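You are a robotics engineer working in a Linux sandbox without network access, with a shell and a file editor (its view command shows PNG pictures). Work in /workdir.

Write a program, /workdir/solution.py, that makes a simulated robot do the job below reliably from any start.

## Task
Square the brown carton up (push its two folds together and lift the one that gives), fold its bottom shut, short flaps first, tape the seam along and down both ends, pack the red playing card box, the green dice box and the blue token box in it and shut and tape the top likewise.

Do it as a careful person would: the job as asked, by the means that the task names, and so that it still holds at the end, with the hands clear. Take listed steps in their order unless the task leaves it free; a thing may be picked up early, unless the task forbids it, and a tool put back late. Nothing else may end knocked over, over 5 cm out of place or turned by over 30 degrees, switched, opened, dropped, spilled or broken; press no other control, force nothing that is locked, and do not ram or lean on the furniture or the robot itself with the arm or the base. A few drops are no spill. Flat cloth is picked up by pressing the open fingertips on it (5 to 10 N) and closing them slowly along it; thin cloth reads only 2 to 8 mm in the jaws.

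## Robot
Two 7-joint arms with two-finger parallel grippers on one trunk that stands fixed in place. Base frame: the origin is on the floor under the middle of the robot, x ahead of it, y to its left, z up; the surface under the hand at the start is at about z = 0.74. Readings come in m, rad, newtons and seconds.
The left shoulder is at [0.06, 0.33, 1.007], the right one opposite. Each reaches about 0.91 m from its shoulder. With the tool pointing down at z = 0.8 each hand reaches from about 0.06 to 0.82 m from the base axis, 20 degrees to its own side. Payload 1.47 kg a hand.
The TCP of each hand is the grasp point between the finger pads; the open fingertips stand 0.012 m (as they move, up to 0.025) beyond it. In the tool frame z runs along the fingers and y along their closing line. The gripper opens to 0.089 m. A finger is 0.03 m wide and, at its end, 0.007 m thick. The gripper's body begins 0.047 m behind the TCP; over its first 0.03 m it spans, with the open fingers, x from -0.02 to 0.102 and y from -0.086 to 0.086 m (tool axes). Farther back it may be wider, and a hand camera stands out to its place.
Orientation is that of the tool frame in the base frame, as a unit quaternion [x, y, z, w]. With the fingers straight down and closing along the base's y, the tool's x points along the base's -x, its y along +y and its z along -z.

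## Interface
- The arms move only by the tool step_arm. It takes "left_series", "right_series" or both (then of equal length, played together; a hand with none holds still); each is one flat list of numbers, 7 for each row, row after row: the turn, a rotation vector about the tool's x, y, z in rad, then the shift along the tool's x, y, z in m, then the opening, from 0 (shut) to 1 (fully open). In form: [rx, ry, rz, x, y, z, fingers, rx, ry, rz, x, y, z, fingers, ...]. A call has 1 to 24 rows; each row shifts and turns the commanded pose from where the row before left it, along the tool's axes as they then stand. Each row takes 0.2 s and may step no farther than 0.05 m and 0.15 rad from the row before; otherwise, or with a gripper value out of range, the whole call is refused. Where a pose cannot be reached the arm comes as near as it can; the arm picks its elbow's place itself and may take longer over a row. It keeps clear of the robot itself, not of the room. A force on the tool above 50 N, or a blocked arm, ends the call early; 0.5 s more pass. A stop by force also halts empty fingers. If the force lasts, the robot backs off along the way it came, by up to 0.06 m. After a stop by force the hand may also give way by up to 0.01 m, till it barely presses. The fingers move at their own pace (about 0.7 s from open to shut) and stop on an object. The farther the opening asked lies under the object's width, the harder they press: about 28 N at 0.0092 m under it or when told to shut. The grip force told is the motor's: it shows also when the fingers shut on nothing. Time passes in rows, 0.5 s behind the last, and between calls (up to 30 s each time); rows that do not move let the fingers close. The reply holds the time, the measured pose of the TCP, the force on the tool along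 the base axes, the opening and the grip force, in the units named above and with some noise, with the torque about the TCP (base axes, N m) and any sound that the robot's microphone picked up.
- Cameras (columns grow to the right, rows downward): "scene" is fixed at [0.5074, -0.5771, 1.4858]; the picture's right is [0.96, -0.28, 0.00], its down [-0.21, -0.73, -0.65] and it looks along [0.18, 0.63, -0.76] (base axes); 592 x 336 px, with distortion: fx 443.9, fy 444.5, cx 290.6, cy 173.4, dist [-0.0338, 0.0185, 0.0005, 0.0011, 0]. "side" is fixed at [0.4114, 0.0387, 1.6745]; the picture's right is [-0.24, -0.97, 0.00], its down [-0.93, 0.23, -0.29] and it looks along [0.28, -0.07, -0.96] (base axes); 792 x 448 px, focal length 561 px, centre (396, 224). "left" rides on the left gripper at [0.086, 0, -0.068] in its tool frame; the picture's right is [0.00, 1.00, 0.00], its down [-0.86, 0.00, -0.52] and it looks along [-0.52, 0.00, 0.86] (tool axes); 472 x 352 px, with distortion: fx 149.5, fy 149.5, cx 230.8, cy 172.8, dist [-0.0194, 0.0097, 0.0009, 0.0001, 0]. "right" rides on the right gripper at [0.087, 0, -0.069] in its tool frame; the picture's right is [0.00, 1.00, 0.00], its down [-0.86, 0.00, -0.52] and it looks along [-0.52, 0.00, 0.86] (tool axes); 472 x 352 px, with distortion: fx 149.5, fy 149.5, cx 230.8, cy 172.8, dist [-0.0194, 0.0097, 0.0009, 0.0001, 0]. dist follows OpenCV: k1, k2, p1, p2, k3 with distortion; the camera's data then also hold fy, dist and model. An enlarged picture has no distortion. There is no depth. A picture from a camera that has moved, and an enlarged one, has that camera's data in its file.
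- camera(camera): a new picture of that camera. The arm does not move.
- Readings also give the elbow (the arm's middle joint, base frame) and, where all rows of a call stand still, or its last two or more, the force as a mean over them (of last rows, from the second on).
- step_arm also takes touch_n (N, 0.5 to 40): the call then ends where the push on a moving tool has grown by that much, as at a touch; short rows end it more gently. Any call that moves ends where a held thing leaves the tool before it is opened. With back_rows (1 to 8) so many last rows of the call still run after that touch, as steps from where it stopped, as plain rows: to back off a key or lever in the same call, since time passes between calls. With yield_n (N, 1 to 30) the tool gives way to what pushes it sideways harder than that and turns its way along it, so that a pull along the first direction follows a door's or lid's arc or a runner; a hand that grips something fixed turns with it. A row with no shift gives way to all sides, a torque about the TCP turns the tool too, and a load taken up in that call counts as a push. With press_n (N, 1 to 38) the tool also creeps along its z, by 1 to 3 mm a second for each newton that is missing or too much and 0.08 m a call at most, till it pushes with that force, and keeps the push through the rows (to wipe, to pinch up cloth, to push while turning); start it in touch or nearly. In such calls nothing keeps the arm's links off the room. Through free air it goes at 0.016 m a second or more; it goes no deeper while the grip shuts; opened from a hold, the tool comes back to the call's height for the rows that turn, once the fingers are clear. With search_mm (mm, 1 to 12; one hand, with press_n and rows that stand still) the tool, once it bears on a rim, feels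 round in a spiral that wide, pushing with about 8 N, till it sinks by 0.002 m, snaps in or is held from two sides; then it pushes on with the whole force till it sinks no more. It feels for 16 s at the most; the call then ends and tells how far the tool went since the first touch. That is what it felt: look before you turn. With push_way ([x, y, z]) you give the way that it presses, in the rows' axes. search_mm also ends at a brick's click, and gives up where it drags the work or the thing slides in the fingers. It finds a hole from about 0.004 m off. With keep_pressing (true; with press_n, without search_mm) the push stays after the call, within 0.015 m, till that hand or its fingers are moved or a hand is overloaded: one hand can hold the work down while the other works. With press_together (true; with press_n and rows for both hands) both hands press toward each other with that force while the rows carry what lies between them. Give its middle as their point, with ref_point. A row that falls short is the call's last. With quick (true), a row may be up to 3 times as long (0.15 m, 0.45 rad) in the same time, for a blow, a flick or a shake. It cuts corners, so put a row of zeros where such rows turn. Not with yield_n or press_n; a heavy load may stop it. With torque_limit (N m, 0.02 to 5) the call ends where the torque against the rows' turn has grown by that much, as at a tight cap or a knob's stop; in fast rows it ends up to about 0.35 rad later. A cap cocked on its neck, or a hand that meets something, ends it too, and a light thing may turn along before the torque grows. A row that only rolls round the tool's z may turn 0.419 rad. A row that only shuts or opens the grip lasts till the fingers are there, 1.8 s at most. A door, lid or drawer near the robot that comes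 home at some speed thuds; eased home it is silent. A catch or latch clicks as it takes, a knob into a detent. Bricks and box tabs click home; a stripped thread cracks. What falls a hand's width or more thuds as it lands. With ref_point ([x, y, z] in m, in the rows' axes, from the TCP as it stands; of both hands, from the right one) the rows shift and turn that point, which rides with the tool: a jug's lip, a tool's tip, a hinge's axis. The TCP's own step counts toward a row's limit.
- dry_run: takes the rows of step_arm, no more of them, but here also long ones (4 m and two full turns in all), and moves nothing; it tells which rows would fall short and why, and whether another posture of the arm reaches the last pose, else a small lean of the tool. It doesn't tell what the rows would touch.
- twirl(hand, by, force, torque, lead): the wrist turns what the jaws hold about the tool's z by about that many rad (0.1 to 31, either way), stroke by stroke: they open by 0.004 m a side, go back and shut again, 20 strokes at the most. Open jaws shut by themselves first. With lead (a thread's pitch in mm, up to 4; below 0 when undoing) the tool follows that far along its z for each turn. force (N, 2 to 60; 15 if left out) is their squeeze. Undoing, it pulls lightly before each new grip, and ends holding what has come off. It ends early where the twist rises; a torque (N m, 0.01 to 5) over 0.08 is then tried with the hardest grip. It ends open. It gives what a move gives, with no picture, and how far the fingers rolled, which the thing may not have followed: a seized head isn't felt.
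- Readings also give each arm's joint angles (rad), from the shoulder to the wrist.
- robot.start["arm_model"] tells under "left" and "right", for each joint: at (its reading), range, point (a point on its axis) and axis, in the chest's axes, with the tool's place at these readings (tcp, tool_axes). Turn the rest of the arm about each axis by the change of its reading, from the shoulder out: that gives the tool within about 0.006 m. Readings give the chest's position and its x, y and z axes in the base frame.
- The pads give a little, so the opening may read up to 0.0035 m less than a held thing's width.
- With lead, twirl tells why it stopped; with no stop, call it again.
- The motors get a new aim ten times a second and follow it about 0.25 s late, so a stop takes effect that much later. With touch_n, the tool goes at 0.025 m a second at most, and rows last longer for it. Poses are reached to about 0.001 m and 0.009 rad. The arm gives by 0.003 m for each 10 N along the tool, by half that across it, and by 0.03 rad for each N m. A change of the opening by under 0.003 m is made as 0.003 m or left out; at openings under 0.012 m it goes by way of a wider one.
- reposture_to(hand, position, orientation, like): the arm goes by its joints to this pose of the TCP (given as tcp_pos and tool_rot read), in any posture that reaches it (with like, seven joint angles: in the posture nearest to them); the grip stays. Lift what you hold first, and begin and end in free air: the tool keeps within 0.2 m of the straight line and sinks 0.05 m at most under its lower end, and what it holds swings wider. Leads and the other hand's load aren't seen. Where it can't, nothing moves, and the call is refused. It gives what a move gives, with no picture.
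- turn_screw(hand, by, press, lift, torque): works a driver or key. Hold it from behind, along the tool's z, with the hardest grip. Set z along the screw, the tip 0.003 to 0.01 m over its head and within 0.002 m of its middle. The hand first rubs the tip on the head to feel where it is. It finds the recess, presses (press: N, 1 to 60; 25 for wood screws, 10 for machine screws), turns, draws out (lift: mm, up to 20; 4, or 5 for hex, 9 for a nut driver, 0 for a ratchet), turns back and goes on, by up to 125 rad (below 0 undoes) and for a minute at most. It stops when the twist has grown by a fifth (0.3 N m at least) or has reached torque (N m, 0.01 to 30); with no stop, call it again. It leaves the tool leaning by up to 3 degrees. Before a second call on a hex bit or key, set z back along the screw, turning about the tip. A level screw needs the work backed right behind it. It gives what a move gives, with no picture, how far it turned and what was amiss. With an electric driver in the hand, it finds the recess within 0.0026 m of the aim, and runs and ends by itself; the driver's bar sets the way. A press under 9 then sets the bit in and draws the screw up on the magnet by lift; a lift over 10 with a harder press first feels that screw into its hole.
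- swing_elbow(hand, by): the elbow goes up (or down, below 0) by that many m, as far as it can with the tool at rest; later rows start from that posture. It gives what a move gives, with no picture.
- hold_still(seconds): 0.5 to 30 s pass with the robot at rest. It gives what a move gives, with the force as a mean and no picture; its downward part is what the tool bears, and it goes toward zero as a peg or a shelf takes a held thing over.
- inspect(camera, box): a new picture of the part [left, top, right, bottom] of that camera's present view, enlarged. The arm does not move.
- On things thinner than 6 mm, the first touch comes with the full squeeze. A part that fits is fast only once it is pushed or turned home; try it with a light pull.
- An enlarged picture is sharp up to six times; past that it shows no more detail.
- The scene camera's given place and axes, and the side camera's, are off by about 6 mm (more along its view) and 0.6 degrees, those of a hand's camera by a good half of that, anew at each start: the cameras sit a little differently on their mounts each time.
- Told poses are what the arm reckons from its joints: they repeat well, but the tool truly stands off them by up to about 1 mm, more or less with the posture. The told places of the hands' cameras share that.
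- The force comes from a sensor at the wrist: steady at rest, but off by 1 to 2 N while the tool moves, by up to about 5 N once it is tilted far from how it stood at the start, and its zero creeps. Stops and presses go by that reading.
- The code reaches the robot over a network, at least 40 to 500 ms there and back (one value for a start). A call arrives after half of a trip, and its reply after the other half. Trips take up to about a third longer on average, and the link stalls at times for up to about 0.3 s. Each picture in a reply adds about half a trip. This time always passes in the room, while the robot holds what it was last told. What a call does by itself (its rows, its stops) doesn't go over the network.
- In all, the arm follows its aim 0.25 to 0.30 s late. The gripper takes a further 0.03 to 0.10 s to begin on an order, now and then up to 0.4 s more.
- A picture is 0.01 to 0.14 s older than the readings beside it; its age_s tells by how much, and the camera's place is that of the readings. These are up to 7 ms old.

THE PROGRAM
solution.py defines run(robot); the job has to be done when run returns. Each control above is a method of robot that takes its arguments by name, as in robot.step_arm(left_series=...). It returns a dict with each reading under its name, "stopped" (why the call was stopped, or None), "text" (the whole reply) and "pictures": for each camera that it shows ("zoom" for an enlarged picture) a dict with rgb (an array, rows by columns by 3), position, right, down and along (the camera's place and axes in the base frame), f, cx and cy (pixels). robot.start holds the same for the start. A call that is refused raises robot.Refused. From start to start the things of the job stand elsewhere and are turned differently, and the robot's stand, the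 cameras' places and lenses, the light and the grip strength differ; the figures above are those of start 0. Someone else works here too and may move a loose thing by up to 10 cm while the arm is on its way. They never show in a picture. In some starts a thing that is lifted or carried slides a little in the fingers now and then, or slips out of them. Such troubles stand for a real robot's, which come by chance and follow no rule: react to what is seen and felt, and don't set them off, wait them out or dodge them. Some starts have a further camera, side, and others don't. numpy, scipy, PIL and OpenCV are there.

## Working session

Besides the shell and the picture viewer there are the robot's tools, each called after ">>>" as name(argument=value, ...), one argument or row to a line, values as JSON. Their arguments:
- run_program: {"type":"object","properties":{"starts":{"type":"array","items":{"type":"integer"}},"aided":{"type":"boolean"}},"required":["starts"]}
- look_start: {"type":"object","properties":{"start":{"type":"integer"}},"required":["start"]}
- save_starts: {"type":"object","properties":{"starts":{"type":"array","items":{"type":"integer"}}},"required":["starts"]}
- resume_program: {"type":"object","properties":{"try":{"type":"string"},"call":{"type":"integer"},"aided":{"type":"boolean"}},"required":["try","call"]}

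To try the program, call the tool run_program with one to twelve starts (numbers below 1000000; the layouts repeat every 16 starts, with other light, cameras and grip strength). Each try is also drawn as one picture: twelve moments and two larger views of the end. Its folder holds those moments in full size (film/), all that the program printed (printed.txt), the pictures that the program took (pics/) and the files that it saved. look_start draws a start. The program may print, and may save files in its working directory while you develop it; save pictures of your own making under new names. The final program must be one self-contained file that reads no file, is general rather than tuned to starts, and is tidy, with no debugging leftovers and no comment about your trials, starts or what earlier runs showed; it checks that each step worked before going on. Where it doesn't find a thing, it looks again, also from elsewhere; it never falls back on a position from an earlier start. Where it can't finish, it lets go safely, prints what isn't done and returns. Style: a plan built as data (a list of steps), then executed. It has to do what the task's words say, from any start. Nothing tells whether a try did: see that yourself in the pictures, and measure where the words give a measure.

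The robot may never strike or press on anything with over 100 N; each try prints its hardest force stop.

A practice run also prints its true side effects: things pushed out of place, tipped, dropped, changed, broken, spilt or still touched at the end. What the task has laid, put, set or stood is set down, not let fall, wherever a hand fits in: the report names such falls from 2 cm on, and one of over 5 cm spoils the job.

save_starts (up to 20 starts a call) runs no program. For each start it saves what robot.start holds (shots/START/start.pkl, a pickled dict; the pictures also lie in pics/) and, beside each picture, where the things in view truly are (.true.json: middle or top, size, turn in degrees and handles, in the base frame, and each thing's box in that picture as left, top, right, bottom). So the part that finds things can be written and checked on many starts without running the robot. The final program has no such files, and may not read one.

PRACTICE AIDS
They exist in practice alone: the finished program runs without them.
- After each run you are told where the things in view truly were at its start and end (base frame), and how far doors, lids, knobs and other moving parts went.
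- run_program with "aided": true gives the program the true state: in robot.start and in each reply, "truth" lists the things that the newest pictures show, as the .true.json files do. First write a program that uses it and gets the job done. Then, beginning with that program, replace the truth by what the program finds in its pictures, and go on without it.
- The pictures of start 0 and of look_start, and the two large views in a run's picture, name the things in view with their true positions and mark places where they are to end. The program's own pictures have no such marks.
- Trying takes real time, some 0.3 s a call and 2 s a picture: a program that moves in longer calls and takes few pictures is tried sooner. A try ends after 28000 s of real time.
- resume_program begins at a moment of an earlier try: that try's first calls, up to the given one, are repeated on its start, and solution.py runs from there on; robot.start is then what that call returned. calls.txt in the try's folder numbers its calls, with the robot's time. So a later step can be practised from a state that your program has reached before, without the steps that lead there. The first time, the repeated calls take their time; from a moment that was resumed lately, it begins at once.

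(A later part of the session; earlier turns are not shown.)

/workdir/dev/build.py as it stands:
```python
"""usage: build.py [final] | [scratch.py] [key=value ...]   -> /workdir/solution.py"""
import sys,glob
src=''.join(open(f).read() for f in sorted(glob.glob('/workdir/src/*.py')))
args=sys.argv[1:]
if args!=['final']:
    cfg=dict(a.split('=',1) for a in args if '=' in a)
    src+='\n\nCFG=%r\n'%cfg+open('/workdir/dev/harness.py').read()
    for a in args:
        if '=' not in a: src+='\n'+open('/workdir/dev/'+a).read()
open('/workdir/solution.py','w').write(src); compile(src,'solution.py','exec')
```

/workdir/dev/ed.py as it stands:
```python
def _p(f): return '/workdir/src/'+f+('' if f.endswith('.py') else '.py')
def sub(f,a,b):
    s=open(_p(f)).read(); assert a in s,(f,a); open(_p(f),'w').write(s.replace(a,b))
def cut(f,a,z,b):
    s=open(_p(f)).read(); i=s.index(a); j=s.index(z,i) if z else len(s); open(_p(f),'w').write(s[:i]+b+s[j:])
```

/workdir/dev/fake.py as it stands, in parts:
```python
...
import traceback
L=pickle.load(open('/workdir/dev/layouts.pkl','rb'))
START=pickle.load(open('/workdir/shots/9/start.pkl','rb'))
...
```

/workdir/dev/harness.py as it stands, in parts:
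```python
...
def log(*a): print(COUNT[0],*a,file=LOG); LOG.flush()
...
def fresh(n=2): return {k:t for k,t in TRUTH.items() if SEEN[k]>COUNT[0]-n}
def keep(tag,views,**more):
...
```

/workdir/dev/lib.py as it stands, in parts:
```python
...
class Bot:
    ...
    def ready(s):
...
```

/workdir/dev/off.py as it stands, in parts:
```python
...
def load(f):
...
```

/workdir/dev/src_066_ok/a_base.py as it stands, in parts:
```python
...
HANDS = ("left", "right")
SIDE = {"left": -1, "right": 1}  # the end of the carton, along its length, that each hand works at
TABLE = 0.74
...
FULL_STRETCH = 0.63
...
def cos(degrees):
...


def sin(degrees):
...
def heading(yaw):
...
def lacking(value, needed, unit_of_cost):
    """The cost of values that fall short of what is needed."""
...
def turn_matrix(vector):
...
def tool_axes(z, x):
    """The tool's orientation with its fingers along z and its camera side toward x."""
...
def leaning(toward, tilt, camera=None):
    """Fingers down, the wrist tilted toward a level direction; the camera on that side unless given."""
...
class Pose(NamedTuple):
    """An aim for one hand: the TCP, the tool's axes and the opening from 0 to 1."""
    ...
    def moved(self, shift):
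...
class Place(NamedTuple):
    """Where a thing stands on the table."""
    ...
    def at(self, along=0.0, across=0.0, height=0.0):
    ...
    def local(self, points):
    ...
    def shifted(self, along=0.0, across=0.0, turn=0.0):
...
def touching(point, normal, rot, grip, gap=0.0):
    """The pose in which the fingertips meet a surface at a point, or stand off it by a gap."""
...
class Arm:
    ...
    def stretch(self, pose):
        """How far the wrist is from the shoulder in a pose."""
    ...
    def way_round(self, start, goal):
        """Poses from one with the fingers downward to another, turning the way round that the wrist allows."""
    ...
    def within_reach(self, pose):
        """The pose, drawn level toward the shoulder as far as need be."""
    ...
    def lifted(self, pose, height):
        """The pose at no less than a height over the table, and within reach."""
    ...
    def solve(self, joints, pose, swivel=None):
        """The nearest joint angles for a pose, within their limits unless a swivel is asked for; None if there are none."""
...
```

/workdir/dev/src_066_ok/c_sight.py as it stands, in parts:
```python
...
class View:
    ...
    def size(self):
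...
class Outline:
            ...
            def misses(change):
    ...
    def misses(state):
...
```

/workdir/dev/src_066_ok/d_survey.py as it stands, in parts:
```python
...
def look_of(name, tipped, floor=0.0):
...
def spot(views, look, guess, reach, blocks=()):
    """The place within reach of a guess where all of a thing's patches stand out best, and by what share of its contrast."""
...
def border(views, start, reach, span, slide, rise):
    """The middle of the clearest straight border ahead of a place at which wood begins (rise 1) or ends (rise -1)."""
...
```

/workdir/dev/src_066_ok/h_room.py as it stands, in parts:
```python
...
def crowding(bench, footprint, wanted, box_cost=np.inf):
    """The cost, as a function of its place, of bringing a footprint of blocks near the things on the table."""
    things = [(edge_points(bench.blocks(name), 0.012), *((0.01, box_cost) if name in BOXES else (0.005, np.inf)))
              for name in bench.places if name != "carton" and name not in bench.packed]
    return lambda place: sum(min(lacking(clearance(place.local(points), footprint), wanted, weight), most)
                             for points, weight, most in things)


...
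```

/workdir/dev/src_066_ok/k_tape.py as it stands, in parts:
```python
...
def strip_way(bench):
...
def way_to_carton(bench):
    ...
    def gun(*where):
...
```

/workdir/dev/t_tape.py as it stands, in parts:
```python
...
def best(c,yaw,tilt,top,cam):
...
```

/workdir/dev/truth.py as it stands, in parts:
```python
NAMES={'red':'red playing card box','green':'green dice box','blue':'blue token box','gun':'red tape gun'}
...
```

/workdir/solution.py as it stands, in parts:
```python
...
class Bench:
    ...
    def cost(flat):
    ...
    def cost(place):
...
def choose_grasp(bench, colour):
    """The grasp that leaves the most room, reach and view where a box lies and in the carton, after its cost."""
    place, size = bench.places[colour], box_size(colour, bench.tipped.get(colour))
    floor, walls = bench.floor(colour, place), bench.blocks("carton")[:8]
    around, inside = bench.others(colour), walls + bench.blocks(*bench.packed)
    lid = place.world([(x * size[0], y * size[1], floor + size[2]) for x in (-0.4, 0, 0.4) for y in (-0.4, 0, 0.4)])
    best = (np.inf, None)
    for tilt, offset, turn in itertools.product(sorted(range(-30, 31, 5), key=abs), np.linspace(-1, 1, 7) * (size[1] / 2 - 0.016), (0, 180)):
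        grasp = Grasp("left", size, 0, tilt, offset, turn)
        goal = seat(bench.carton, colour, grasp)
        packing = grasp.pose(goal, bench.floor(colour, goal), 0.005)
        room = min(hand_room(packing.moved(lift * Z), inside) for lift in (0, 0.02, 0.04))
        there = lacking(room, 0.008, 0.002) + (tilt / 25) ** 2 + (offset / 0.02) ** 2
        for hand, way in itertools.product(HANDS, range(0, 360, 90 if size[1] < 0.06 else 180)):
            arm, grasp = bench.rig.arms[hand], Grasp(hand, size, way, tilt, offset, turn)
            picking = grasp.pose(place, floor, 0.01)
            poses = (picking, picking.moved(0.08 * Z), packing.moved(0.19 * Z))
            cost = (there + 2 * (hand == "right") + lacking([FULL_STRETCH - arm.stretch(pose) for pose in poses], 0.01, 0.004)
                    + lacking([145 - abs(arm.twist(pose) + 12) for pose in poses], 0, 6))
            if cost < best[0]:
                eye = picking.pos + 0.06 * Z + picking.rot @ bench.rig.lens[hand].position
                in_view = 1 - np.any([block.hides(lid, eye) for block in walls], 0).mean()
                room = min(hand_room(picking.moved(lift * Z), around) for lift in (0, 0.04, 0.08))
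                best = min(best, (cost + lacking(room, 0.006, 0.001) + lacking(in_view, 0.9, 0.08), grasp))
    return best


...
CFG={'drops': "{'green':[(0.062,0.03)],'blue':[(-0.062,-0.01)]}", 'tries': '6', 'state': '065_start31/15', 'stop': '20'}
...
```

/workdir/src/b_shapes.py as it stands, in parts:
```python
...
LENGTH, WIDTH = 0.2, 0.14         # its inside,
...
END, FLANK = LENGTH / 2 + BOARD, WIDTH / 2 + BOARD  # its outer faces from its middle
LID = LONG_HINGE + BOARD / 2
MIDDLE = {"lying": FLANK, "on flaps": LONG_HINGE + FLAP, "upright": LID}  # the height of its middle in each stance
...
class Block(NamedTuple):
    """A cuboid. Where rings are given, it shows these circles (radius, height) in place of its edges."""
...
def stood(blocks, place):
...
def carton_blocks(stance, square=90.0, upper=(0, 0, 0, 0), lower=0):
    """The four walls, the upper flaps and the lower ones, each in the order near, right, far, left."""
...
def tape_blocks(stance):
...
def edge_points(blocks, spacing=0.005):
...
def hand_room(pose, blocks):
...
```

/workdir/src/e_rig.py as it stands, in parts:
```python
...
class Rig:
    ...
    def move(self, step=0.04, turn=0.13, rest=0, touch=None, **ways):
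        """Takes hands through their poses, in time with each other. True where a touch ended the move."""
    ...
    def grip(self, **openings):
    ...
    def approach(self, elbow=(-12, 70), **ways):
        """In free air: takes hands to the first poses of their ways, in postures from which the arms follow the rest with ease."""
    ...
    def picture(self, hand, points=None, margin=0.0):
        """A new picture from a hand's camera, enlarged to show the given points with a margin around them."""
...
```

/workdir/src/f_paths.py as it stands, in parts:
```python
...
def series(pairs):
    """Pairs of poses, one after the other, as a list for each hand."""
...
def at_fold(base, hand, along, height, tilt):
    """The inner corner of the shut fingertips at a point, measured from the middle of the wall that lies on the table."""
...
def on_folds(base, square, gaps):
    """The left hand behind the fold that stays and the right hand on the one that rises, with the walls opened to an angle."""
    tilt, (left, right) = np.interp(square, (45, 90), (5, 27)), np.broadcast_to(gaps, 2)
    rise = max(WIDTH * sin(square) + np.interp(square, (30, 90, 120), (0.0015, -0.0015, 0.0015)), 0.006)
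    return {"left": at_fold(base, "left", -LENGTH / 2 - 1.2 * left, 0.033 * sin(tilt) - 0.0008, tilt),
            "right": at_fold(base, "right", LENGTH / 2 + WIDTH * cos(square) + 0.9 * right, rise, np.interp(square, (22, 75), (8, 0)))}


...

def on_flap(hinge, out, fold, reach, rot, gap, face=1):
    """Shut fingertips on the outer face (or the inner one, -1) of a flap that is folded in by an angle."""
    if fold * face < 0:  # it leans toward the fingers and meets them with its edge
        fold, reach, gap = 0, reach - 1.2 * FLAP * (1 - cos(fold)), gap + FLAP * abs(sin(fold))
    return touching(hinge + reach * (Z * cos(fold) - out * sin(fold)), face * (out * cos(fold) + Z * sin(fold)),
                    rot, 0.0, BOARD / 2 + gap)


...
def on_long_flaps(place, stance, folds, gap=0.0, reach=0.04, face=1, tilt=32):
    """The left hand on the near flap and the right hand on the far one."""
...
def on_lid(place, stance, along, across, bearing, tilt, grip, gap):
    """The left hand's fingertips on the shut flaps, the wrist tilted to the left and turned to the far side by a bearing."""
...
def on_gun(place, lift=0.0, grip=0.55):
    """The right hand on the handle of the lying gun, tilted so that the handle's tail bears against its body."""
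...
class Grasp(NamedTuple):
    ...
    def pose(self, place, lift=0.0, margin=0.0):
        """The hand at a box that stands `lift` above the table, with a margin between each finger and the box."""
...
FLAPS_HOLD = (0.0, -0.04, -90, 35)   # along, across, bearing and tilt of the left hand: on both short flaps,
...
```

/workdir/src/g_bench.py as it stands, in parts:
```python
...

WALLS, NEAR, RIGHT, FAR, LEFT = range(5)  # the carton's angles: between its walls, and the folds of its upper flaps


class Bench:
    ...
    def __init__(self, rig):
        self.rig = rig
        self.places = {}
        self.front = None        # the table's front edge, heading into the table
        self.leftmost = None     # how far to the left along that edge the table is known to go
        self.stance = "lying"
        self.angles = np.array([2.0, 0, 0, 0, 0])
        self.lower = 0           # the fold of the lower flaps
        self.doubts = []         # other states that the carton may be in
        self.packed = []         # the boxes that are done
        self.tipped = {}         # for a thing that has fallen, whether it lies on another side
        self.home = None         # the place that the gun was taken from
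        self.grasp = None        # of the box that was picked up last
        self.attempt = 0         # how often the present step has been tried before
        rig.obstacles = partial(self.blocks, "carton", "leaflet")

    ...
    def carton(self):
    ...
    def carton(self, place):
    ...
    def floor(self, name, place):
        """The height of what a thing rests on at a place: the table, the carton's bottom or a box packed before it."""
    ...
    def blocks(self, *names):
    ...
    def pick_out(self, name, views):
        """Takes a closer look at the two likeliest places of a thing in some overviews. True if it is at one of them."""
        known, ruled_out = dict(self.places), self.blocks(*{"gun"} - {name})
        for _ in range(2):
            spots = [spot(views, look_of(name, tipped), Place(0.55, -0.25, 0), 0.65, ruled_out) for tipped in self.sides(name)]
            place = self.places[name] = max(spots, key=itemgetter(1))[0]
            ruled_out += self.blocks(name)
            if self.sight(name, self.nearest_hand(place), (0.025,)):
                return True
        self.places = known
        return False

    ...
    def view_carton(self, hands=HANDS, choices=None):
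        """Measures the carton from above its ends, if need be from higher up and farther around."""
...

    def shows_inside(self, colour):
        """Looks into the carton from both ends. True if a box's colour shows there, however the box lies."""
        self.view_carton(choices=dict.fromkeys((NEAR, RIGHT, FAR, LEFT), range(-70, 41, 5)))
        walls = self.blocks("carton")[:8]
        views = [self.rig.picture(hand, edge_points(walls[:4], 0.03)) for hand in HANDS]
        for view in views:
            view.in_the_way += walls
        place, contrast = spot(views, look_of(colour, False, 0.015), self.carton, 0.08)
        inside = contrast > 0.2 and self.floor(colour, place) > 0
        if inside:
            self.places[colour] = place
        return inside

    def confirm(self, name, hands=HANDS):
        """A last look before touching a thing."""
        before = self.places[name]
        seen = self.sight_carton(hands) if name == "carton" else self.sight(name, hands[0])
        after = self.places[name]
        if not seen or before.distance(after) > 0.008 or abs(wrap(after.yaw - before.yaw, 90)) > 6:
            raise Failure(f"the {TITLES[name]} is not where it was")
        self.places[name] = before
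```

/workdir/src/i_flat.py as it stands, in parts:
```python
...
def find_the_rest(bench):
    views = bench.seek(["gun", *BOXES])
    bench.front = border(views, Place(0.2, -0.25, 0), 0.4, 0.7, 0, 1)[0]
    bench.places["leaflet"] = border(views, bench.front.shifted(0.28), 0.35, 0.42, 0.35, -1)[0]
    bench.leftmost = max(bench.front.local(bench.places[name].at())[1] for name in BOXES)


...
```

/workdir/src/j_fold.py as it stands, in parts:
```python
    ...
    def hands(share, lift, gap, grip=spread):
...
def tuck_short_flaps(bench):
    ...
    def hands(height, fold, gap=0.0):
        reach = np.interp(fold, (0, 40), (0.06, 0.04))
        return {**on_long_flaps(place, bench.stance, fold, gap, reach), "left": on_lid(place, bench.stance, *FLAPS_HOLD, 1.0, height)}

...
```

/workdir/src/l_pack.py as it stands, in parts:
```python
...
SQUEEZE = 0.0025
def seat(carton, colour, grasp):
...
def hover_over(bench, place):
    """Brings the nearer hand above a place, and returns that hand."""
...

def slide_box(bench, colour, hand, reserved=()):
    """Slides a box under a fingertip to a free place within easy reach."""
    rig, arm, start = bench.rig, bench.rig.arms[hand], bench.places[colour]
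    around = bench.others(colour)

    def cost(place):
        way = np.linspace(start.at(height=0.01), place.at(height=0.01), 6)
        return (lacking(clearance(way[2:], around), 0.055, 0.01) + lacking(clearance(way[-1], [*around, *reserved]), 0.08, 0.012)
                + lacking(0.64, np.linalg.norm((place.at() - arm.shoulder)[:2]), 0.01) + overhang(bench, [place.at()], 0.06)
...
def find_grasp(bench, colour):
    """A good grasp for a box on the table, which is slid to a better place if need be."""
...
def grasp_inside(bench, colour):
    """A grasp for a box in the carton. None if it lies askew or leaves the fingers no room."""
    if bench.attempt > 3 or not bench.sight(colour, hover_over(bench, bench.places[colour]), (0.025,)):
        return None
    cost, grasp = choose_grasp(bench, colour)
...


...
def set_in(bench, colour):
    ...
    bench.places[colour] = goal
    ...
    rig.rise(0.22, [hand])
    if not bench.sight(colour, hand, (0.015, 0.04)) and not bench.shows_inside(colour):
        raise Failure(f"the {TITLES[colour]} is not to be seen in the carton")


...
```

```bash
cd /workdir; ls runs/068_start31/pics | grep png | sed -n '1,200p' | tr '\n' ' ' | cut -c1-900; cat dev/mont.py
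```

```text
294_zoom.png 297_zoom.png 301_zoom.png 308_zoom.png 309_zoom.png 316_zoom.png 321_zoom.png 325_zoom.png 333_zoom.png 334_zoom.png 341_zoom.png 345_zoom.png 349_zoom.png 360_zoom.png 361_zoom.png 362_zoom.png 363_zoom.png 366_zoom.png 367_zoom.png 370_zoom.png 371_zoom.png 372_zoom.png 373_zoom.png 377_zoom.png 378_zoom.png 381_zoom.png 382_zoom.png 383_zoom.png 384_zoom.png 387_zoom.png 388_zoom.png 389_zoom.png 390_zoom.png 393_zoom.png 394_zoom.png 398_zoom.png 399_zoom.png 400_zoom.png 401_zoom.png 404_zoom.png 405_zoom.png 408_zoom.png 409_zoom.png 410_zoom.png 411_zoom.png 413_zoom.png 414_zoom.png 415_zoom.png 417_zoom.png 420_zoom.png 421_zoom.png 424_zoom.png 425_zoom.png 437_zoom.png 438_zoom.png 440_zoom.png 441_zoom.png 442_zoom.png 443_zoom.png 446_zoom.png 449_zoom.png 451_zoom.png 452_zoom.png 461_zoom.png 462_zoom.png 466_zoom.png 467_zoom.png 470_zoom.png 471_zoom.png 482
import sys,glob
from PIL import Image
def mont(fs,cols=2,out='/workdir/m.png',scale=1.0):
    ims=[Image.open(f).convert('RGB') for f in fs]
    ims=[i.resize((int(i.width*scale),int(i.height*scale)),Image.LANCZOS) for i in ims]
    w=max(i.width for i in ims);h=max(i.height for i in ims)
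    rows=(len(ims)+cols-1)//cols
    W=Image.new('RGB',(w*cols,h*rows))
    for k,i in enumerate(ims): W.paste(i,((k%cols)*w,(k//cols)*h))
    W.save(out)
if __name__=='__main__':
    cols=int(sys.argv[1]);scale=float(sys.argv[2]);mont(sys.argv[3:],cols,scale=scale)
```

```bash
cd /workdir/runs/068_start31/pics; python ../../../dev/mont.py 3 0.75 362_zoom.png 363_zoom.png 372_zoom.png 373_zoom.png 449_zoom.png 446_zoom.png
```

```text
(no output)
```

View /workdir/m.png

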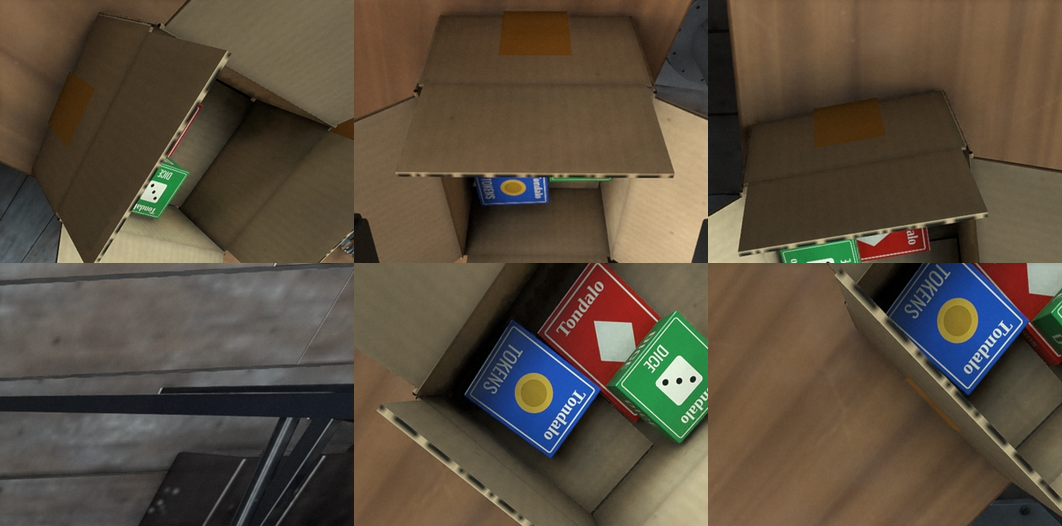

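```bash
cd /workdir/dev; python - <<'E'
import pickle,numpy as np
L=pickle.load(open('layouts.pkl','rb'))
print([np.round(L[n]['front'],2).tolist() for n in range(16)])
print([round(min(L[n][k][0] for k in ('red','green','blue','gun')),2) for n in range(16)])
from ed import *
cut('g_bench','    def shows_inside(self, colour):','    def confirm(','')
sub('g_bench','''        known, ruled_out = dict(self.places), self.blocks(*{"gun"} - {name})
''','''        known, ruled_out = dict(self.places), self.blocks(*{"gun"} - {name}) + stood([Block(-0.42 * X, (0.4, 1.0, 0.05))], self.front)
''')
sub('g_bench','''        self.front = None        # the table's front edge, heading into the table
''','''        self.front = NEAREST     # the table's front edge, heading into the table
''')
sub('g_bench','''and the folds of its upper flaps
''','''and the folds of its upper flaps
NEAREST = Place(0.2, -0.25, 0)            # the robot's stand keeps the table from coming nearer than this
''')
sub('i_flat','border(views, Place(0.2, -0.25, 0),','border(views, NEAREST,')
sub('h_room','''              for name in bench.places if name != "carton" and name not in bench.packed]''','''              for name, place in bench.places.items() if name != "carton" and not bench.floor(name, place)]''')
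sub('l_pack','bench.shows_inside(colour)','shows_inside(bench, colour)')
sub('l_pack','def slide_box(','''def shows_inside(bench, colour):
    """Looks into the carton from above. True if a box's colour shows there, however the box lies."""
    view = bench.rig.picture(hover_over(bench, bench.carton), edge_points(bench.blocks("carton")[:4], 0.03))
    place, contrast = spot([view], look_of(colour, False, 0.015), bench.carton, 0.08)
    inside = contrast > 0.25 and bench.floor(colour, place) > 0
    if inside:
        bench.places[colour] = place
    return inside


def slide_box(''')
sub('l_pack','hover_over(bench, bench.places[colour]), (0.025,))','hover_over(bench, bench.carton), (0.025,))')
sub('l_pack','''        fallen_in = colour in bench.rig.lost and shows_inside(bench, colour)
        bench.grasp = grasp_inside(bench, colour) if fallen_in else find_grasp(bench, colour)
''','''        fallen = colour in bench.rig.lost
        if fallen:
            bench.view_carton(choices=dict.fromkeys((NEAR, RIGHT, FAR, LEFT), range(-70, 41, 5)))
        bench.grasp = (grasp_inside if fallen and shows_inside(bench, colour) else find_grasp)(bench, colour)
''')
E
cat > x_drop.py <<'E'
DROPS=eval(CFG.get('drops','{}'))
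_set_in=set_in
def set_in(bench,colour):
    if DROPS.get(colour):
        a,c=DROPS[colour].pop(0); g=bench.grasp; rig=bench.rig; over=g.pose(seat(bench.carton.shifted(a,c),colour,g),0.185,-SQUEEZE)
        rig.approach(**{g.hand:[rig.arms[g.hand].within_reach(over)]}); log('DROP',colour,a,c); rig.grip(**{g.hand:over.grip+.3})
    _set_in(bench,colour)
E
cat >> harness.py <<'E'
_si=shows_inside
def shows_inside(b,c):
    r=_si(b,c); keep('inside'+c,VIEWS[-1:]); T=fresh(1).get(NAMES[c]); log('INSIDE',c,r,np.round(b.carton.local(b.places[c].at()),3),'true',T and np.round(b.carton.local(T['centre']),3)); return r
E
python build.py x_drop.py "drops={'red':[(-0.045,0.01)],'green':[(-0.035,0.01)],'blue':[(-0.025,-0.03)]}" tries=6 state=065_start31/15 stop=20
```

```text
[[0.42, -0.23, 6.0], [0.32, -0.24, 6.0], [0.4, -0.21, 14.0], [0.29, -0.28, -14.0], [0.34, -0.25, 2.0], [0.34, -0.29, -14.0], [0.26, -0.26, -6.0], [0.27, -0.29, -12.0], [0.37, -0.28, -10.0], [0.4, -0.23, 4.0], [0.34, -0.27, -8.0], [0.32, -0.27, -10.0], [0.35, -0.23, 8.0], [0.24, -0.26, -4.0], [0.3, -0.26, -4.0], [0.41, -0.24, 2.0]]
[0.48, 0.49, 0.44, 0.49, 0.51, 0.49, 0.38, 0.38, np.float64(0.59), 0.44, 0.5, 0.43, 0.44, 0.39, 0.49, 0.48]
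```

>>> resume_program(
  try="065_start31",
  call=254,
  aided=true,
)

```text
start 31: the program ran to its end; ended at 1014 s after 240 calls; force stops 0; side effects: prize tokens was dropped, not set down; prize cards was dropped, not set down; prize dice was dropped, not set down; picture: runs/069_start31/film.png
truly, at the start (base frame, m): brown carton middle [0.652, -0.109, 0.742], turned -75.0 degrees; red playing card box middle [0.536, 0.126, 0.75], turned 7.0 degrees; brown carton inside top [0.614, -0.12, 0.813], turned -75.0 degrees; green dice box middle [0.484, 0.013, 0.758], turned -42.0 degrees; blue token box middle [0.668, 0.133, 0.756], turned 62.0 degrees; brown carton back bottom flap middle [0.611, -0.266, 0.751], turned to 0.0 degrees (shut 90.0, open 0.0); brown carton front bottom flap middle [0.574, -0.131, 0.742], turned to 0.1 degrees (shut 90.0, open 0.0); brown carton left bottom flap middle [0.57, -0.101, 0.748], turned to 0.0 degrees (shut 90.0, open 0.0); brown carton back wall middle [0.69, -0.244, 0.751], turned to 178.0 degrees (shut 90.0, open 0.0); brown carton left wall middle [0.644, -0.08, 0.748], turned to 2.0 degrees (shut 90.0, open 0.0); red tape gun middle [0.633, -0.436, 0.769], turned -16.0 degrees; brown carton left top flap middle [0.719, -0.06, 0.748], turned to 0.0 degrees (shut 90.0, open 0.0); brown carton front top flap middle [0.731, -0.087, 0.742], turned to 0.0 degrees (shut 90.0, open 0.0); brown carton back top flap middle [0.768, -0.222, 0.751], turned to -0.1 degrees (shut 90.0, open 0.0)
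truly, at the end (base frame, m): brown carton middle [0.593, -0.171, 0.787], turned -81.0 degrees; red playing card box middle [0.529, -0.134, 0.757], turned -87.0 degrees; brown carton inside top [0.522, -0.182, 0.748], turned -81.0 degrees; green dice box middle [0.502, -0.239, 0.773], turned 98.0 degrees; blue token box middle [0.535, -0.188, 0.771], turned -90.0 degrees; brown carton right top flap middle [0.533, -0.246, 0.831], turned to 86.4 degrees (shut 90.0, open 0.0); brown carton left top flap middle [0.512, -0.116, 0.832], turned to 86.0 degrees (shut 90.0, open 0.0); brown carton right wall middle [0.537, -0.282, 0.787], turned to 90.8 degrees (shut 90.0, open 0.0); brown carton front top flap middle [0.572, -0.175, 0.862], turned to 37.1 degrees (shut 90.0, open 0.0); brown carton back top flap middle [0.47, -0.188, 0.863], turned to 33.0 degrees (shut 90.0, open 0.0); brown carton left wall middle [0.507, -0.08, 0.787], turned to 90.8 degrees (shut 90.0, open 0.0); brown carton right bottom flap middle [0.533, -0.246, 0.745], turned to 89.7 degrees (shut 90.0, open 0.0); brown carton back wall middle [0.451, -0.191, 0.787], turned to 89.2 degrees (shut 90.0, open 0.0); brown carton left bottom flap middle [0.512, -0.116, 0.745], turned to 89.7 degrees (shut 90.0, open 0.0); red tape gun middle [0.634, -0.436, 0.769], turned -16.0 degrees; brown carton front bottom flap middle [0.558, -0.177, 0.742], turned to 90.0 degrees (shut 90.0, open 0.0)
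truly, parts that move: brown carton back bottom flap turns from 90 (shut) to 0 (open) degrees: 0 at the start, 0 to 90.3 on the way, 90 at the end; brown carton front bottom flap turns from 90 (shut) to 0 (open) degrees: 0.1 at the start, 0.1 to 90.2 on the way, 90 at the end; brown carton left bottom flap turns from 90 (shut) to 0 (open) degrees: 0 at the start, 0 to 89.9 on the way, 89.7 at the end; brown carton back wall turns from 90 (shut) to 0 (open) degrees: 178 at the start, 89.2 to 178 on the way, 89.2 at the end; brown carton left wall turns from 90 (shut) to 0 (open) degrees: 2 at the start, 2 to 90.8 on the way, 90.8 at the end; brown carton left top flap turns from 90 (shut) to 0 (open) degrees: 0 at the start, 0 to 127.6 on the way, 86 at the end; brown carton front top flap turns from 90 (shut) to 0 (open) degrees: 0 at the start, -53.6 to 87.8 on the way, 37.1 at the end; brown carton back top flap turns from 90 (shut) to 0 (open) degrees: -0.1 at the start, -52.4 to 83.9 on the way, 33 at the end
pack the red playing card box: the red playing card box is not between the fingers
pack the green dice box: the green dice box cannot be grasped
pack the green dice box: the green dice box is not between the fingers
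pack the blue token box: the blue token box cannot be grasped
pack the blue token box: the blue token box cannot be grasped
pack the blue token box: the blue token box cannot be grasped
pack the blue token box: the blue token box cannot be grasped
pack the blue token box: the blue token box is not between the fingers
fold the top's short flaps: a flap is blocked
fold the top's short flaps: a flap is blocked
15@254 16@278 17@328 18@456 19@473 20@494 t 1014 real 833
```

```bash
cd /workdir; grep -E "GRASP|SIGHT.*False|INSIDE|TROUBLE|=====|DROP" runs/069_start31/log.txt | cut -c1-150 | awk '!(/GRASP/ && c++%3)'
```

```text
254 ===== 15 pack the red playing card box
257 GRASP red 1.3 left (0.058, 0.089, 0.02) way 0 tilt -15 off 0.019 in 0
266 DROP red -0.045 0.01
267 TROUBLE Failure('the red playing card box is not between the fingers') check_holds:826<play:817<move:792<grip:848<set_in:2261<pack:2044
275 INSIDE red True [-0.046  0.013  0.   ] true [-0.047  0.014  0.017]
278 ===== 16 pack the green dice box
290 GRASP green 14.8 left (0.052, 0.055, 0.036) way 0 tilt -5 off 0.008 in 0
302 TROUBLE Failure('the green dice box cannot be grasped') find_grasp:1989<pack:2040
316 DROP green -0.035 0.01
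317 TROUBLE Failure('the green dice box is not between the fingers') check_holds:826<play:817<move:792<grip:848<set_in:2261<pack:2044
325 INSIDE green True [ 0.043 -0.029  0.   ] true [ 0.044 -0.026  0.033]
328 GRASP green 54.1 right (0.036, 0.055, 0.052) way 180 tilt 5 off 0.011 in 0
328 ===== 17 pack the blue token box
347 GRASP blue 35.9 right (0.055, 0.07, 0.032) way 0 tilt 0 off 0.019 in 0
352 TROUBLE Failure('the blue token box cannot be grasped') find_grasp:1989<pack:2040
374 GRASP blue 34.2 right (0.055, 0.07, 0.032) way 0 tilt 0 off 0.000 in 0
378 TROUBLE Failure('the blue token box cannot be grasped') find_grasp:1989<pack:2040
399 GRASP blue 34.2 right (0.055, 0.07, 0.032) way 0 tilt 0 off 0.000 in 0
404 TROUBLE Failure('the blue token box cannot be grasped') find_grasp:1989<pack:2040
425 GRASP blue 34.2 right (0.055, 0.07, 0.032) way 0 tilt 0 off 0.000 in 0
431 TROUBLE Failure('the blue token box cannot be grasped') find_grasp:1989<pack:2040
446 DROP blue -0.025 -0.03
447 TROUBLE Failure('the blue token box is not between the fingers') check_holds:826<play:817<move:792<grip:848<set_in:2261<pack:2044
456 INSIDE blue True [0.01 0.01 0.  ] true [0.008 0.012 0.032]
456 ===== 18 fold the top's short flaps
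463 TROUBLE Failure('a flap is blocked') bend_flaps:1605<fold_short_flaps:1620
471 TROUBLE Failure('a flap is blocked') bend_flaps:1605<fold_short_flaps:1620
473 ===== 19 fold the top's long flaps
```

```bash
cd /workdir/dev; python - <<'E'
from ed import *
sub('l_pack','''where a box lies and in the carton, after its cost."""''','''where a box lies and in the carton, after its avoidable cost."""''')
sub('l_pack','''    best = (np.inf, None)
    for tilt''','''    best, unavoidable = (np.inf, None), np.inf
    for tilt''')
sub('l_pack','''(offset / 0.02) ** 2
''','''(offset / 0.02) ** 2
        unavoidable = min(unavoidable, there)
''')
sub('l_pack','''0.9, 0.08), grasp))
    return best''','''0.9, 0.08), grasp))
    return best[0] - unavoidable, best[1]''')
E
python build.py final; python -m pyflakes ../solution.py 2>&1 | head; python - <<'E'
import ast,re,collections
s=open('/workdir/solution.py').read(); t=ast.parse(s)
names=collections.Counter(re.findall(r'[A-Za-z_]\w*',s))
for n in ast.walk(t):
    if isinstance(n,(ast.FunctionDef,ast.ClassDef)) and names[n.name]<2: print('unused',n.name)
    if isinstance(n,ast.Name) and isinstance(n.ctx,ast.Store) and names[n.id]<2: print('unused var',n.id)
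    if isinstance(n,(ast.Import,ast.ImportFrom)):
        for a in n.names:
            if names[(a.asname or a.name)]<2: print('import',a.name)
L=[len(l) for l in s.split('\n')]; print(len(L),[(k,sum(x>k for x in L)) for k in (100,120,130,140)])
print(re.findall(r'.*\b(?:truth|aided|debug|trial|open\()\b.*',s))
E
sed -n '28,75p' ../src/a_base.py
```

```text
python3.13: No module named pyflakes
2147 [(100, 264), (120, 83), (130, 26), (140, 4)]
['                trial = state + change * units', '                points = self.placed(Place(*trial[:3]), trial[3:])[1]']
LINK_RADIUS = 0.046


class Failure(Exception):
    """A step did not work."""


# ---------------------------------------------------------------------------- geometry

def unit(v):
    return np.asarray(v, float) / np.linalg.norm(v)


def cos(degrees):
    return np.cos(np.radians(degrees))


def sin(degrees):
    return np.sin(np.radians(degrees))


def heading(yaw):
    return np.array([cos(yaw), sin(yaw), 0.0])


def yaw_of(v):
    return np.degrees(np.arctan2(v[1], v[0]))


def wrap(angle, period=360.0):
    return (angle + period / 2) % period - period / 2


def lacking(value, needed, unit_of_cost):
    """The cost of values that fall short of what is needed."""
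    return np.sum((np.maximum(needed - np.asarray(value), 0) / unit_of_cost) ** 2)


def turn_vector(rot):
    return Rotation.from_matrix(rot).as_rotvec()


def turn_matrix(vector):
    return Rotation.from_rotvec(vector).as_matrix()


def tool_axes(z, x):
    """The tool's orientation with its fingers along z and its camera side toward x."""
```

```bash
cd /workdir/src; sed -i 's/trial = state + change \* units/changed = state + change * units/; s/Place(\*trial\[:3\]), trial\[3:\]/Place(*changed[:3]), changed[3:]/' c_sight.py; grep -n "trial" *.py; awk 'length>130 {print FILENAME":"FNR": "$0}' *.py
```

```text
a_base.py:277:         """The cost of following a path from a posture: for joints that near their stops or race, an elbow astray, and near misses."""
c_sight.py:130:         for angles, yaw in itertools.product(shapes or [self.angles], guess.yaw + np.arange(-turn, turn + turn_step / 2, turn_step)):
c_sight.py:163:         return seen, pixels + found[:, None] * normals, normals, (clear[pick] > 0) * here[pick] ** 2 / (here[pick] ** 2 + 0.03 ** 2)
c_sight.py:184:                 change = -np.linalg.solve(slopes.T @ (slopes * trust[:, None]) + 0.05 * np.eye(len(state)), slopes.T @ (trust * miss))
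e_rig.py:135:         """In free air: takes hands to the first poses of their ways, in postures from which the arms follow the rest with ease."""
e_rig.py:191:         low = {hand: self.arms[hand].lifted(self.aim[hand], height) for hand in hands if self.aim[hand].pos[2] < TABLE + height - 0.01}
f_paths.py:48:             "right": at_fold(base, "right", LENGTH / 2 + WIDTH * cos(square) + 0.9 * right, rise, np.interp(square, (22, 75), (8, 0)))}
f_paths.py:59:     return {"left": touching(middle - END * place.along, -place.along, leaning(-place.along, 42, heading(place.yaw + 130)), 0.0, gap),
f_paths.py:60:             "right": touching(middle + END * place.along, place.along, tool_axes(-place.along * cos(51) - wrist * sin(51), -wrist), grip, gap)}
f_paths.py:86:     return touching(place.at(along, across, MIDDLE[stance] + LID), Z, leaning(heading(place.yaw + 180 - bearing), tilt, Z), grip, gap)
f_paths.py:119:     """From the gun's place to beside the carton, as low as the blocks around allow: the hand rolls half round, which turns the gun nose down."""
f_paths.py:124:         pose = Pose(start.pos + share * (ready.pos - start.pos), turn_matrix(share * lean) @ start.rot @ turn_matrix(-share * np.pi * Z), 0.0)
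f_paths.py:134:     """The hand on the tail of the gun's handle, which is raised by an angle about the nose; `side` is -1 for a gun on its wrong side."""
f_paths.py:141:     """How a hand holds a box: which way its fingers close, its tilt about that line, how far off the middle, and its turn in the carton."""
g_bench.py:120:         return min((hand for hand in HANDS if not self.rig.holding[hand]), key=lambda hand: abs(self.rig.aim[hand].pos[1] - place.y))
g_bench.py:144:         known, ruled_out = dict(self.places), self.blocks(*{"gun"} - {name}) + stood([Block(-0.42 * X, (0.4, 1.0, 0.05))], self.front)
g_bench.py:168:             return carton_blocks(self.stance, angles[0], angles[1:], self.lower) + (tape_blocks(self.stance) if self.taped else [])
g_bench.py:214:         self.rig.approach(**{idle: [Pose(np.array([0.45, -0.48 * SIDE[idle] - 0.12, TABLE + 0.33]), tool_axes(-Z, -SIDE[idle] * Y), 1.0)]})
h_room.py:88:         return (strain(bench.rig, pairs) + lacking(apart, 0.15, 0.01) + lacking(np.ptp(spots), 0.22, 0.02) + (sum(spots) / 0.1) ** 2
i_flat.py:87:     rig.move(step=0.02, left=[at_fold(base, "left", along, height, 27) for along, height in ((-0.106, 0.02), (-0.12, 0.08), (-0.24, 0.2))])
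j_fold.py:27:     rig.approach(**series([hands(0, bench.top - low + 0.07, 0.06), hands(0, 0, 0), *(hands(part / 6, carry, 0) for part in range(7))]))
j_fold.py:93:         return {**on_long_flaps(place, bench.stance, fold, gap, reach), "left": on_lid(place, bench.stance, *FLAPS_HOLD, 1.0, height)}
k_tape.py:59:     rig.move(step=0.02, turn=0.08, right=arm.way_round(rig.aim["right"], arm.lifted(laying[0], height)) + [laying[0].moved(0.04 * Z)])
k_tape.py:90:     rig.approach(right=[on_gun(place, 0.28), on_gun(place), *way_to_carton(bench), *([] if bench.attempt % 2 else strip_way(bench))])
l_pack.py:19:     for tilt, offset, turn in itertools.product(sorted(range(-30, 31, 5), key=abs), np.linspace(-1, 1, 7) * (size[1] / 2 - 0.016), (0, 180)):
l_pack.py:87:         return lacking([hand_room(pose, around) for pose in poses], 0.01, 0.002) + lacking(FULL_STRETCH, arm.stretch(poses[1]), 0.002)
```

```bash
cd /workdir/dev; bash all.sh > /tmp/before.txt 2>&1; python - <<'E'
from ed import *
sub('a_base','The cost of following a path from a posture: for joints that near their stops or race, an elbow astray, and near misses.','The cost of a path from a posture: for joints that near their stops or race, an elbow astray, and near misses.')
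sub('c_sight','''        for angles, yaw in itertools.product(shapes or [self.angles], guess.yaw + np.arange(-turn, turn + turn_step / 2, turn_step)):''',
'''        yaws = guess.yaw + np.arange(-turn, turn + turn_step / 2, turn_step)
        for angles, yaw in itertools.product(shapes or [self.angles], yaws):''')
sub('c_sight','''        return seen, pixels + found[:, None] * normals, normals, (clear[pick] > 0) * here[pick] ** 2 / (here[pick] ** 2 + 0.03 ** 2)''',
'''        clarity = (clear[pick] > 0) * here[pick] ** 2 / (here[pick] ** 2 + 0.03 ** 2)
        return seen, pixels + found[:, None] * normals, normals, clarity''')
sub('c_sight','''                change = -np.linalg.solve(slopes.T @ (slopes * trust[:, None]) + 0.05 * np.eye(len(state)), slopes.T @ (trust * miss))''',
'''                stiffness = slopes.T @ (slopes * trust[:, None]) + 0.05 * np.eye(len(state))
                change = -np.linalg.solve(stiffness, slopes.T @ (trust * miss))''')
sub('e_rig','takes hands to the first poses of their ways, in postures from which the arms follow the rest with ease.','takes hands to the first poses of their ways, in postures that suit the rest of these ways.')
sub('e_rig','''self.arms[hand].lifted(self.aim[hand], height) for hand in hands if''','''self.arms[hand].lifted(self.aim[hand], height) for hand in hands
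               if''')
sub('f_paths','''    return {"left": at_fold(base, "left", -LENGTH / 2 - 1.2 * left, 0.033 * sin(tilt) - 0.0008, tilt),
            "right": at_fold(base, "right", LENGTH / 2 + WIDTH * cos(square) + 0.9 * right, rise,''','''    fold = LENGTH / 2 + WIDTH * cos(square)
    return {"left": at_fold(base, "left", -LENGTH / 2 - 1.2 * left, 0.033 * sin(tilt) - 0.0008, tilt),
            "right": at_fold(base, "right", fold + 0.9 * right, rise,''')
cut('f_paths','''    return {"left": touching(middle - END''','''def on_flap(''','''    rots = {"left": leaning(-place.along, 42, heading(place.yaw + 130)),
            "right": tool_axes(-place.along * cos(51) - wrist * sin(51), -wrist)}
    return {hand: touching(middle + side * END * place.along, side * place.along, rots[hand], grip * (hand == "right"), gap)
            for hand, side in SIDE.items()}


''')
sub('f_paths','''    return touching(place.at(along, across, MIDDLE[stance] + LID), Z, leaning(heading(place.yaw + 180 - bearing), tilt, Z), grip, gap)''',
'''    rot = leaning(heading(place.yaw + 180 - bearing), tilt, Z)
    return touching(place.at(along, across, MIDDLE[stance] + LID), Z, rot, grip, gap)''')
sub('f_paths','''as low as the blocks around allow: the hand rolls half round, which turns the gun nose down."""''','''as low as the blocks around allow.

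    The hand rolls half round on the way, which turns the gun nose down.
    """''')
sub('f_paths','''        pose = Pose(start.pos + share * (ready.pos - start.pos), turn_matrix(share * lean) @ start.rot @ turn_matrix(-share * np.pi * Z), 0.0)''',
'''        rot = turn_matrix(share * lean) @ start.rot @ turn_matrix(-share * np.pi * Z)
        pose = Pose(start.pos + share * (ready.pos - start.pos), rot, 0.0)''')
sub('f_paths','''The hand on the tail of the gun's handle, which is raised by an angle about the nose; `side` is -1 for a gun on its wrong side.''','''The hand on the tail of the gun's handle, raised by an angle about the nose; `side` is -1 for a tipped gun.''')
sub('f_paths','''    """How a hand holds a box: which way its fingers close, its tilt about that line, how far off the middle, and its turn in the carton."""
    hand: str
    size: tuple
    turn: float
    tilt: float
    offset: float
    turn_inside: float
''','''    """How a hand holds a box of some size."""
    hand: str
    size: tuple
    turn: float         # of the line that the fingers close along, against the box
    tilt: float         # of the hand about that line
    offset: float       # from the box's middle
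    turn_inside: float  # of that line against the carton
''')
sub('g_bench','''        return min((hand for hand in HANDS if not self.rig.holding[hand]), key=lambda hand: abs(self.rig.aim[hand].pos[1] - place.y))''',
'''        empty = [hand for hand in HANDS if not self.rig.holding[hand]]
        return min(empty, key=lambda hand: abs(self.rig.aim[hand].pos[1] - place.y))''')
sub('g_bench','''        known, ruled_out = dict(self.places), self.blocks(*{"gun"} - {name}) + stood([Block(-0.42 * X, (0.4, 1.0, 0.05))], self.front)''',
'''        off_the_table = stood([Block(-0.42 * X, (0.4, 1.0, 0.05))], self.front)
        known, ruled_out = dict(self.places), off_the_table + self.blocks(*{"gun"} - {name})''')
sub('g_bench','''            return carton_blocks(self.stance, angles[0], angles[1:], self.lower) + (tape_blocks(self.stance) if self.taped else [])''',
'''            strip = tape_blocks(self.stance) if self.taped else []
            return carton_blocks(self.stance, angles[0], angles[1:], self.lower) + strip''')
sub('g_bench','''        self.rig.approach(**{idle: [Pose(np.array([0.45, -0.48 * SIDE[idle] - 0.12, TABLE + 0.33]), tool_axes(-Z, -SIDE[idle] * Y), 1.0)]})''',
'''        aside = np.array([0.45, -0.48 * SIDE[idle] - 0.12, TABLE + 0.33])
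        self.rig.approach(**{idle: [Pose(aside, tool_axes(-Z, -SIDE[idle] * Y), 1.0)]})''')
sub('h_room','''0.22, 0.02) + (sum(spots) / 0.1) ** 2
                + overhang''','''0.22, 0.02)
                + (sum(spots) / 0.1) ** 2 + overhang''')
sub('i_flat','''at_fold(base, "left", along, height, 27) for along, height in''','''at_fold(base, "left", *where, 27) for where in''')
sub('j_fold','''    rig.approach(**series([hands(0, bench.top - low + 0.07, 0.06), hands(0, 0, 0), *(hands(part / 6, carry, 0) for part in range(7))]))''',
'''    rolling = [hands(part / 6, carry, 0) for part in range(7)]
    rig.approach(**series([hands(0, bench.top - low + 0.07, 0.06), hands(0, 0, 0), *rolling]))''')
sub('j_fold','''        reach = np.interp(fold, (0, 40), (0.06, 0.04))
        return {**on_long_flaps(place, bench.stance, fold, gap, reach), "left": on_lid(place, bench.stance, *FLAPS_HOLD, 1.0, height)}''',
'''        return {"left": on_lid(place, bench.stance, *FLAPS_HOLD, 1.0, height),
                "right": on_long_flaps(place, bench.stance, fold, gap, np.interp(fold, (0, 40), (0.06, 0.04)))["right"]}''')
sub('k_tape','''    rig.move(step=0.02, turn=0.08, right=arm.way_round(rig.aim["right"], arm.lifted(laying[0], height)) + [laying[0].moved(0.04 * Z)])''',
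'''    way = arm.way_round(rig.aim["right"], arm.lifted(laying[0], height))
    rig.move(step=0.02, turn=0.08, right=[*way, laying[0].moved(0.04 * Z)])''')
sub('k_tape','''    rig.approach(right=[on_gun(place, 0.28), on_gun(place), *way_to_carton(bench), *([] if bench.attempt % 2 else strip_way(bench))])''',
'''    onward = way_to_carton(bench) + ([] if bench.attempt % 2 else strip_way(bench))
    rig.approach(right=[on_gun(place, 0.28), on_gun(place), *onward])''')
sub('l_pack','''    for tilt, offset, turn in itertools.product(sorted(range(-30, 31, 5), key=abs), np.linspace(-1, 1, 7) * (size[1] / 2 - 0.016), (0, 180)):''',
'''    tilts, offsets = sorted(range(-30, 31, 5), key=abs), np.linspace(-1, 1, 7) * (size[1] / 2 - 0.016)
    for tilt, offset, turn in itertools.product(tilts, offsets, (0, 180)):''')
sub('l_pack','''        return lacking([hand_room(pose, around) for pose in poses], 0.01, 0.002) + lacking(FULL_STRETCH, arm.stretch(poses[1]), 0.002)''',
'''        room = [hand_room(pose, around) for pose in poses]
        return lacking(room, 0.01, 0.002) + lacking(FULL_STRETCH, arm.stretch(poses[1]), 0.002)''')
E
grep -n "yaws\|clarity\|stiffness" ../src/c_sight.py | cut -c1-80; bash all.sh > /tmp/after.txt 2>&1; diff /tmp/before.txt /tmp/after.txt && cut -c1-100 /tmp/after.txt; python build.py final
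```

```text
130:        yaws = guess.yaw + np.arange(-turn, turn + turn_step / 2, turn_step)
131:        for angles, yaw in itertools.product(shapes or [self.angles], yaws):
164:        clarity = (clear[pick] > 0) * here[pick] ** 2 / (here[pick] ** 2 + 0
165:        return seen, pixels + found[:, None] * normals, normals, clarity
186:                stiffness = slopes.T @ (slopes * trust[:, None]) + 0.05 * np
187:                change = -np.linalg.solve(stiffness, slopes.T @ (trust * mis
L0 [  0.51  -0.18 -82.8 ] t602 rep 8 
L1 [  0.45  -0.21 -76.8 ] t600 rep 9 
L2 [  0.49  -0.15 -76.8 ] t600 rep 8 
L3 [  0.46  -0.28 -84.  ] t612 rep 6 
L4 [  0.46  -0.16 -74.4 ] t589 rep 11 
L5 [  0.46  -0.31 -88.8 ] t616 rep 7 16 pick_uR blue 7
L6 [  0.46  -0.27 -84.  ] t623 rep 8 
L7 [  0.45  -0.28 -84.  ] t666 rep 8 4 squareL green 7 | 15 pick_uR green 5
L8 [  0.49  -0.27 -87.6 ] t639 rep 15 
L9 [  0.49  -0.22 -84.  ] t609 rep 7 9 riseR J3 0.1 | 21 riseR J3 0.1
L10 [  0.47  -0.26 -84.  ] t620 rep 4 
L11 [  0.46  -0.25 -81.6 ] t623 rep 12 
L12 [  0.46  -0.21 -78.  ] t614 rep 13 
L13 [  0.45  -0.24 -79.2 ] t614 rep 7 
L14 [  0.45  -0.21 -76.8 ] t607 rep 12 8 repostR armz 119
L15 [  0.51  -0.18 -84.  ] t604 rep 11 
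```

```bash
cd /workdir; cp -r src dev/src_070; cp solution.py dev/solution_070.py
```

```text
(no output)
```

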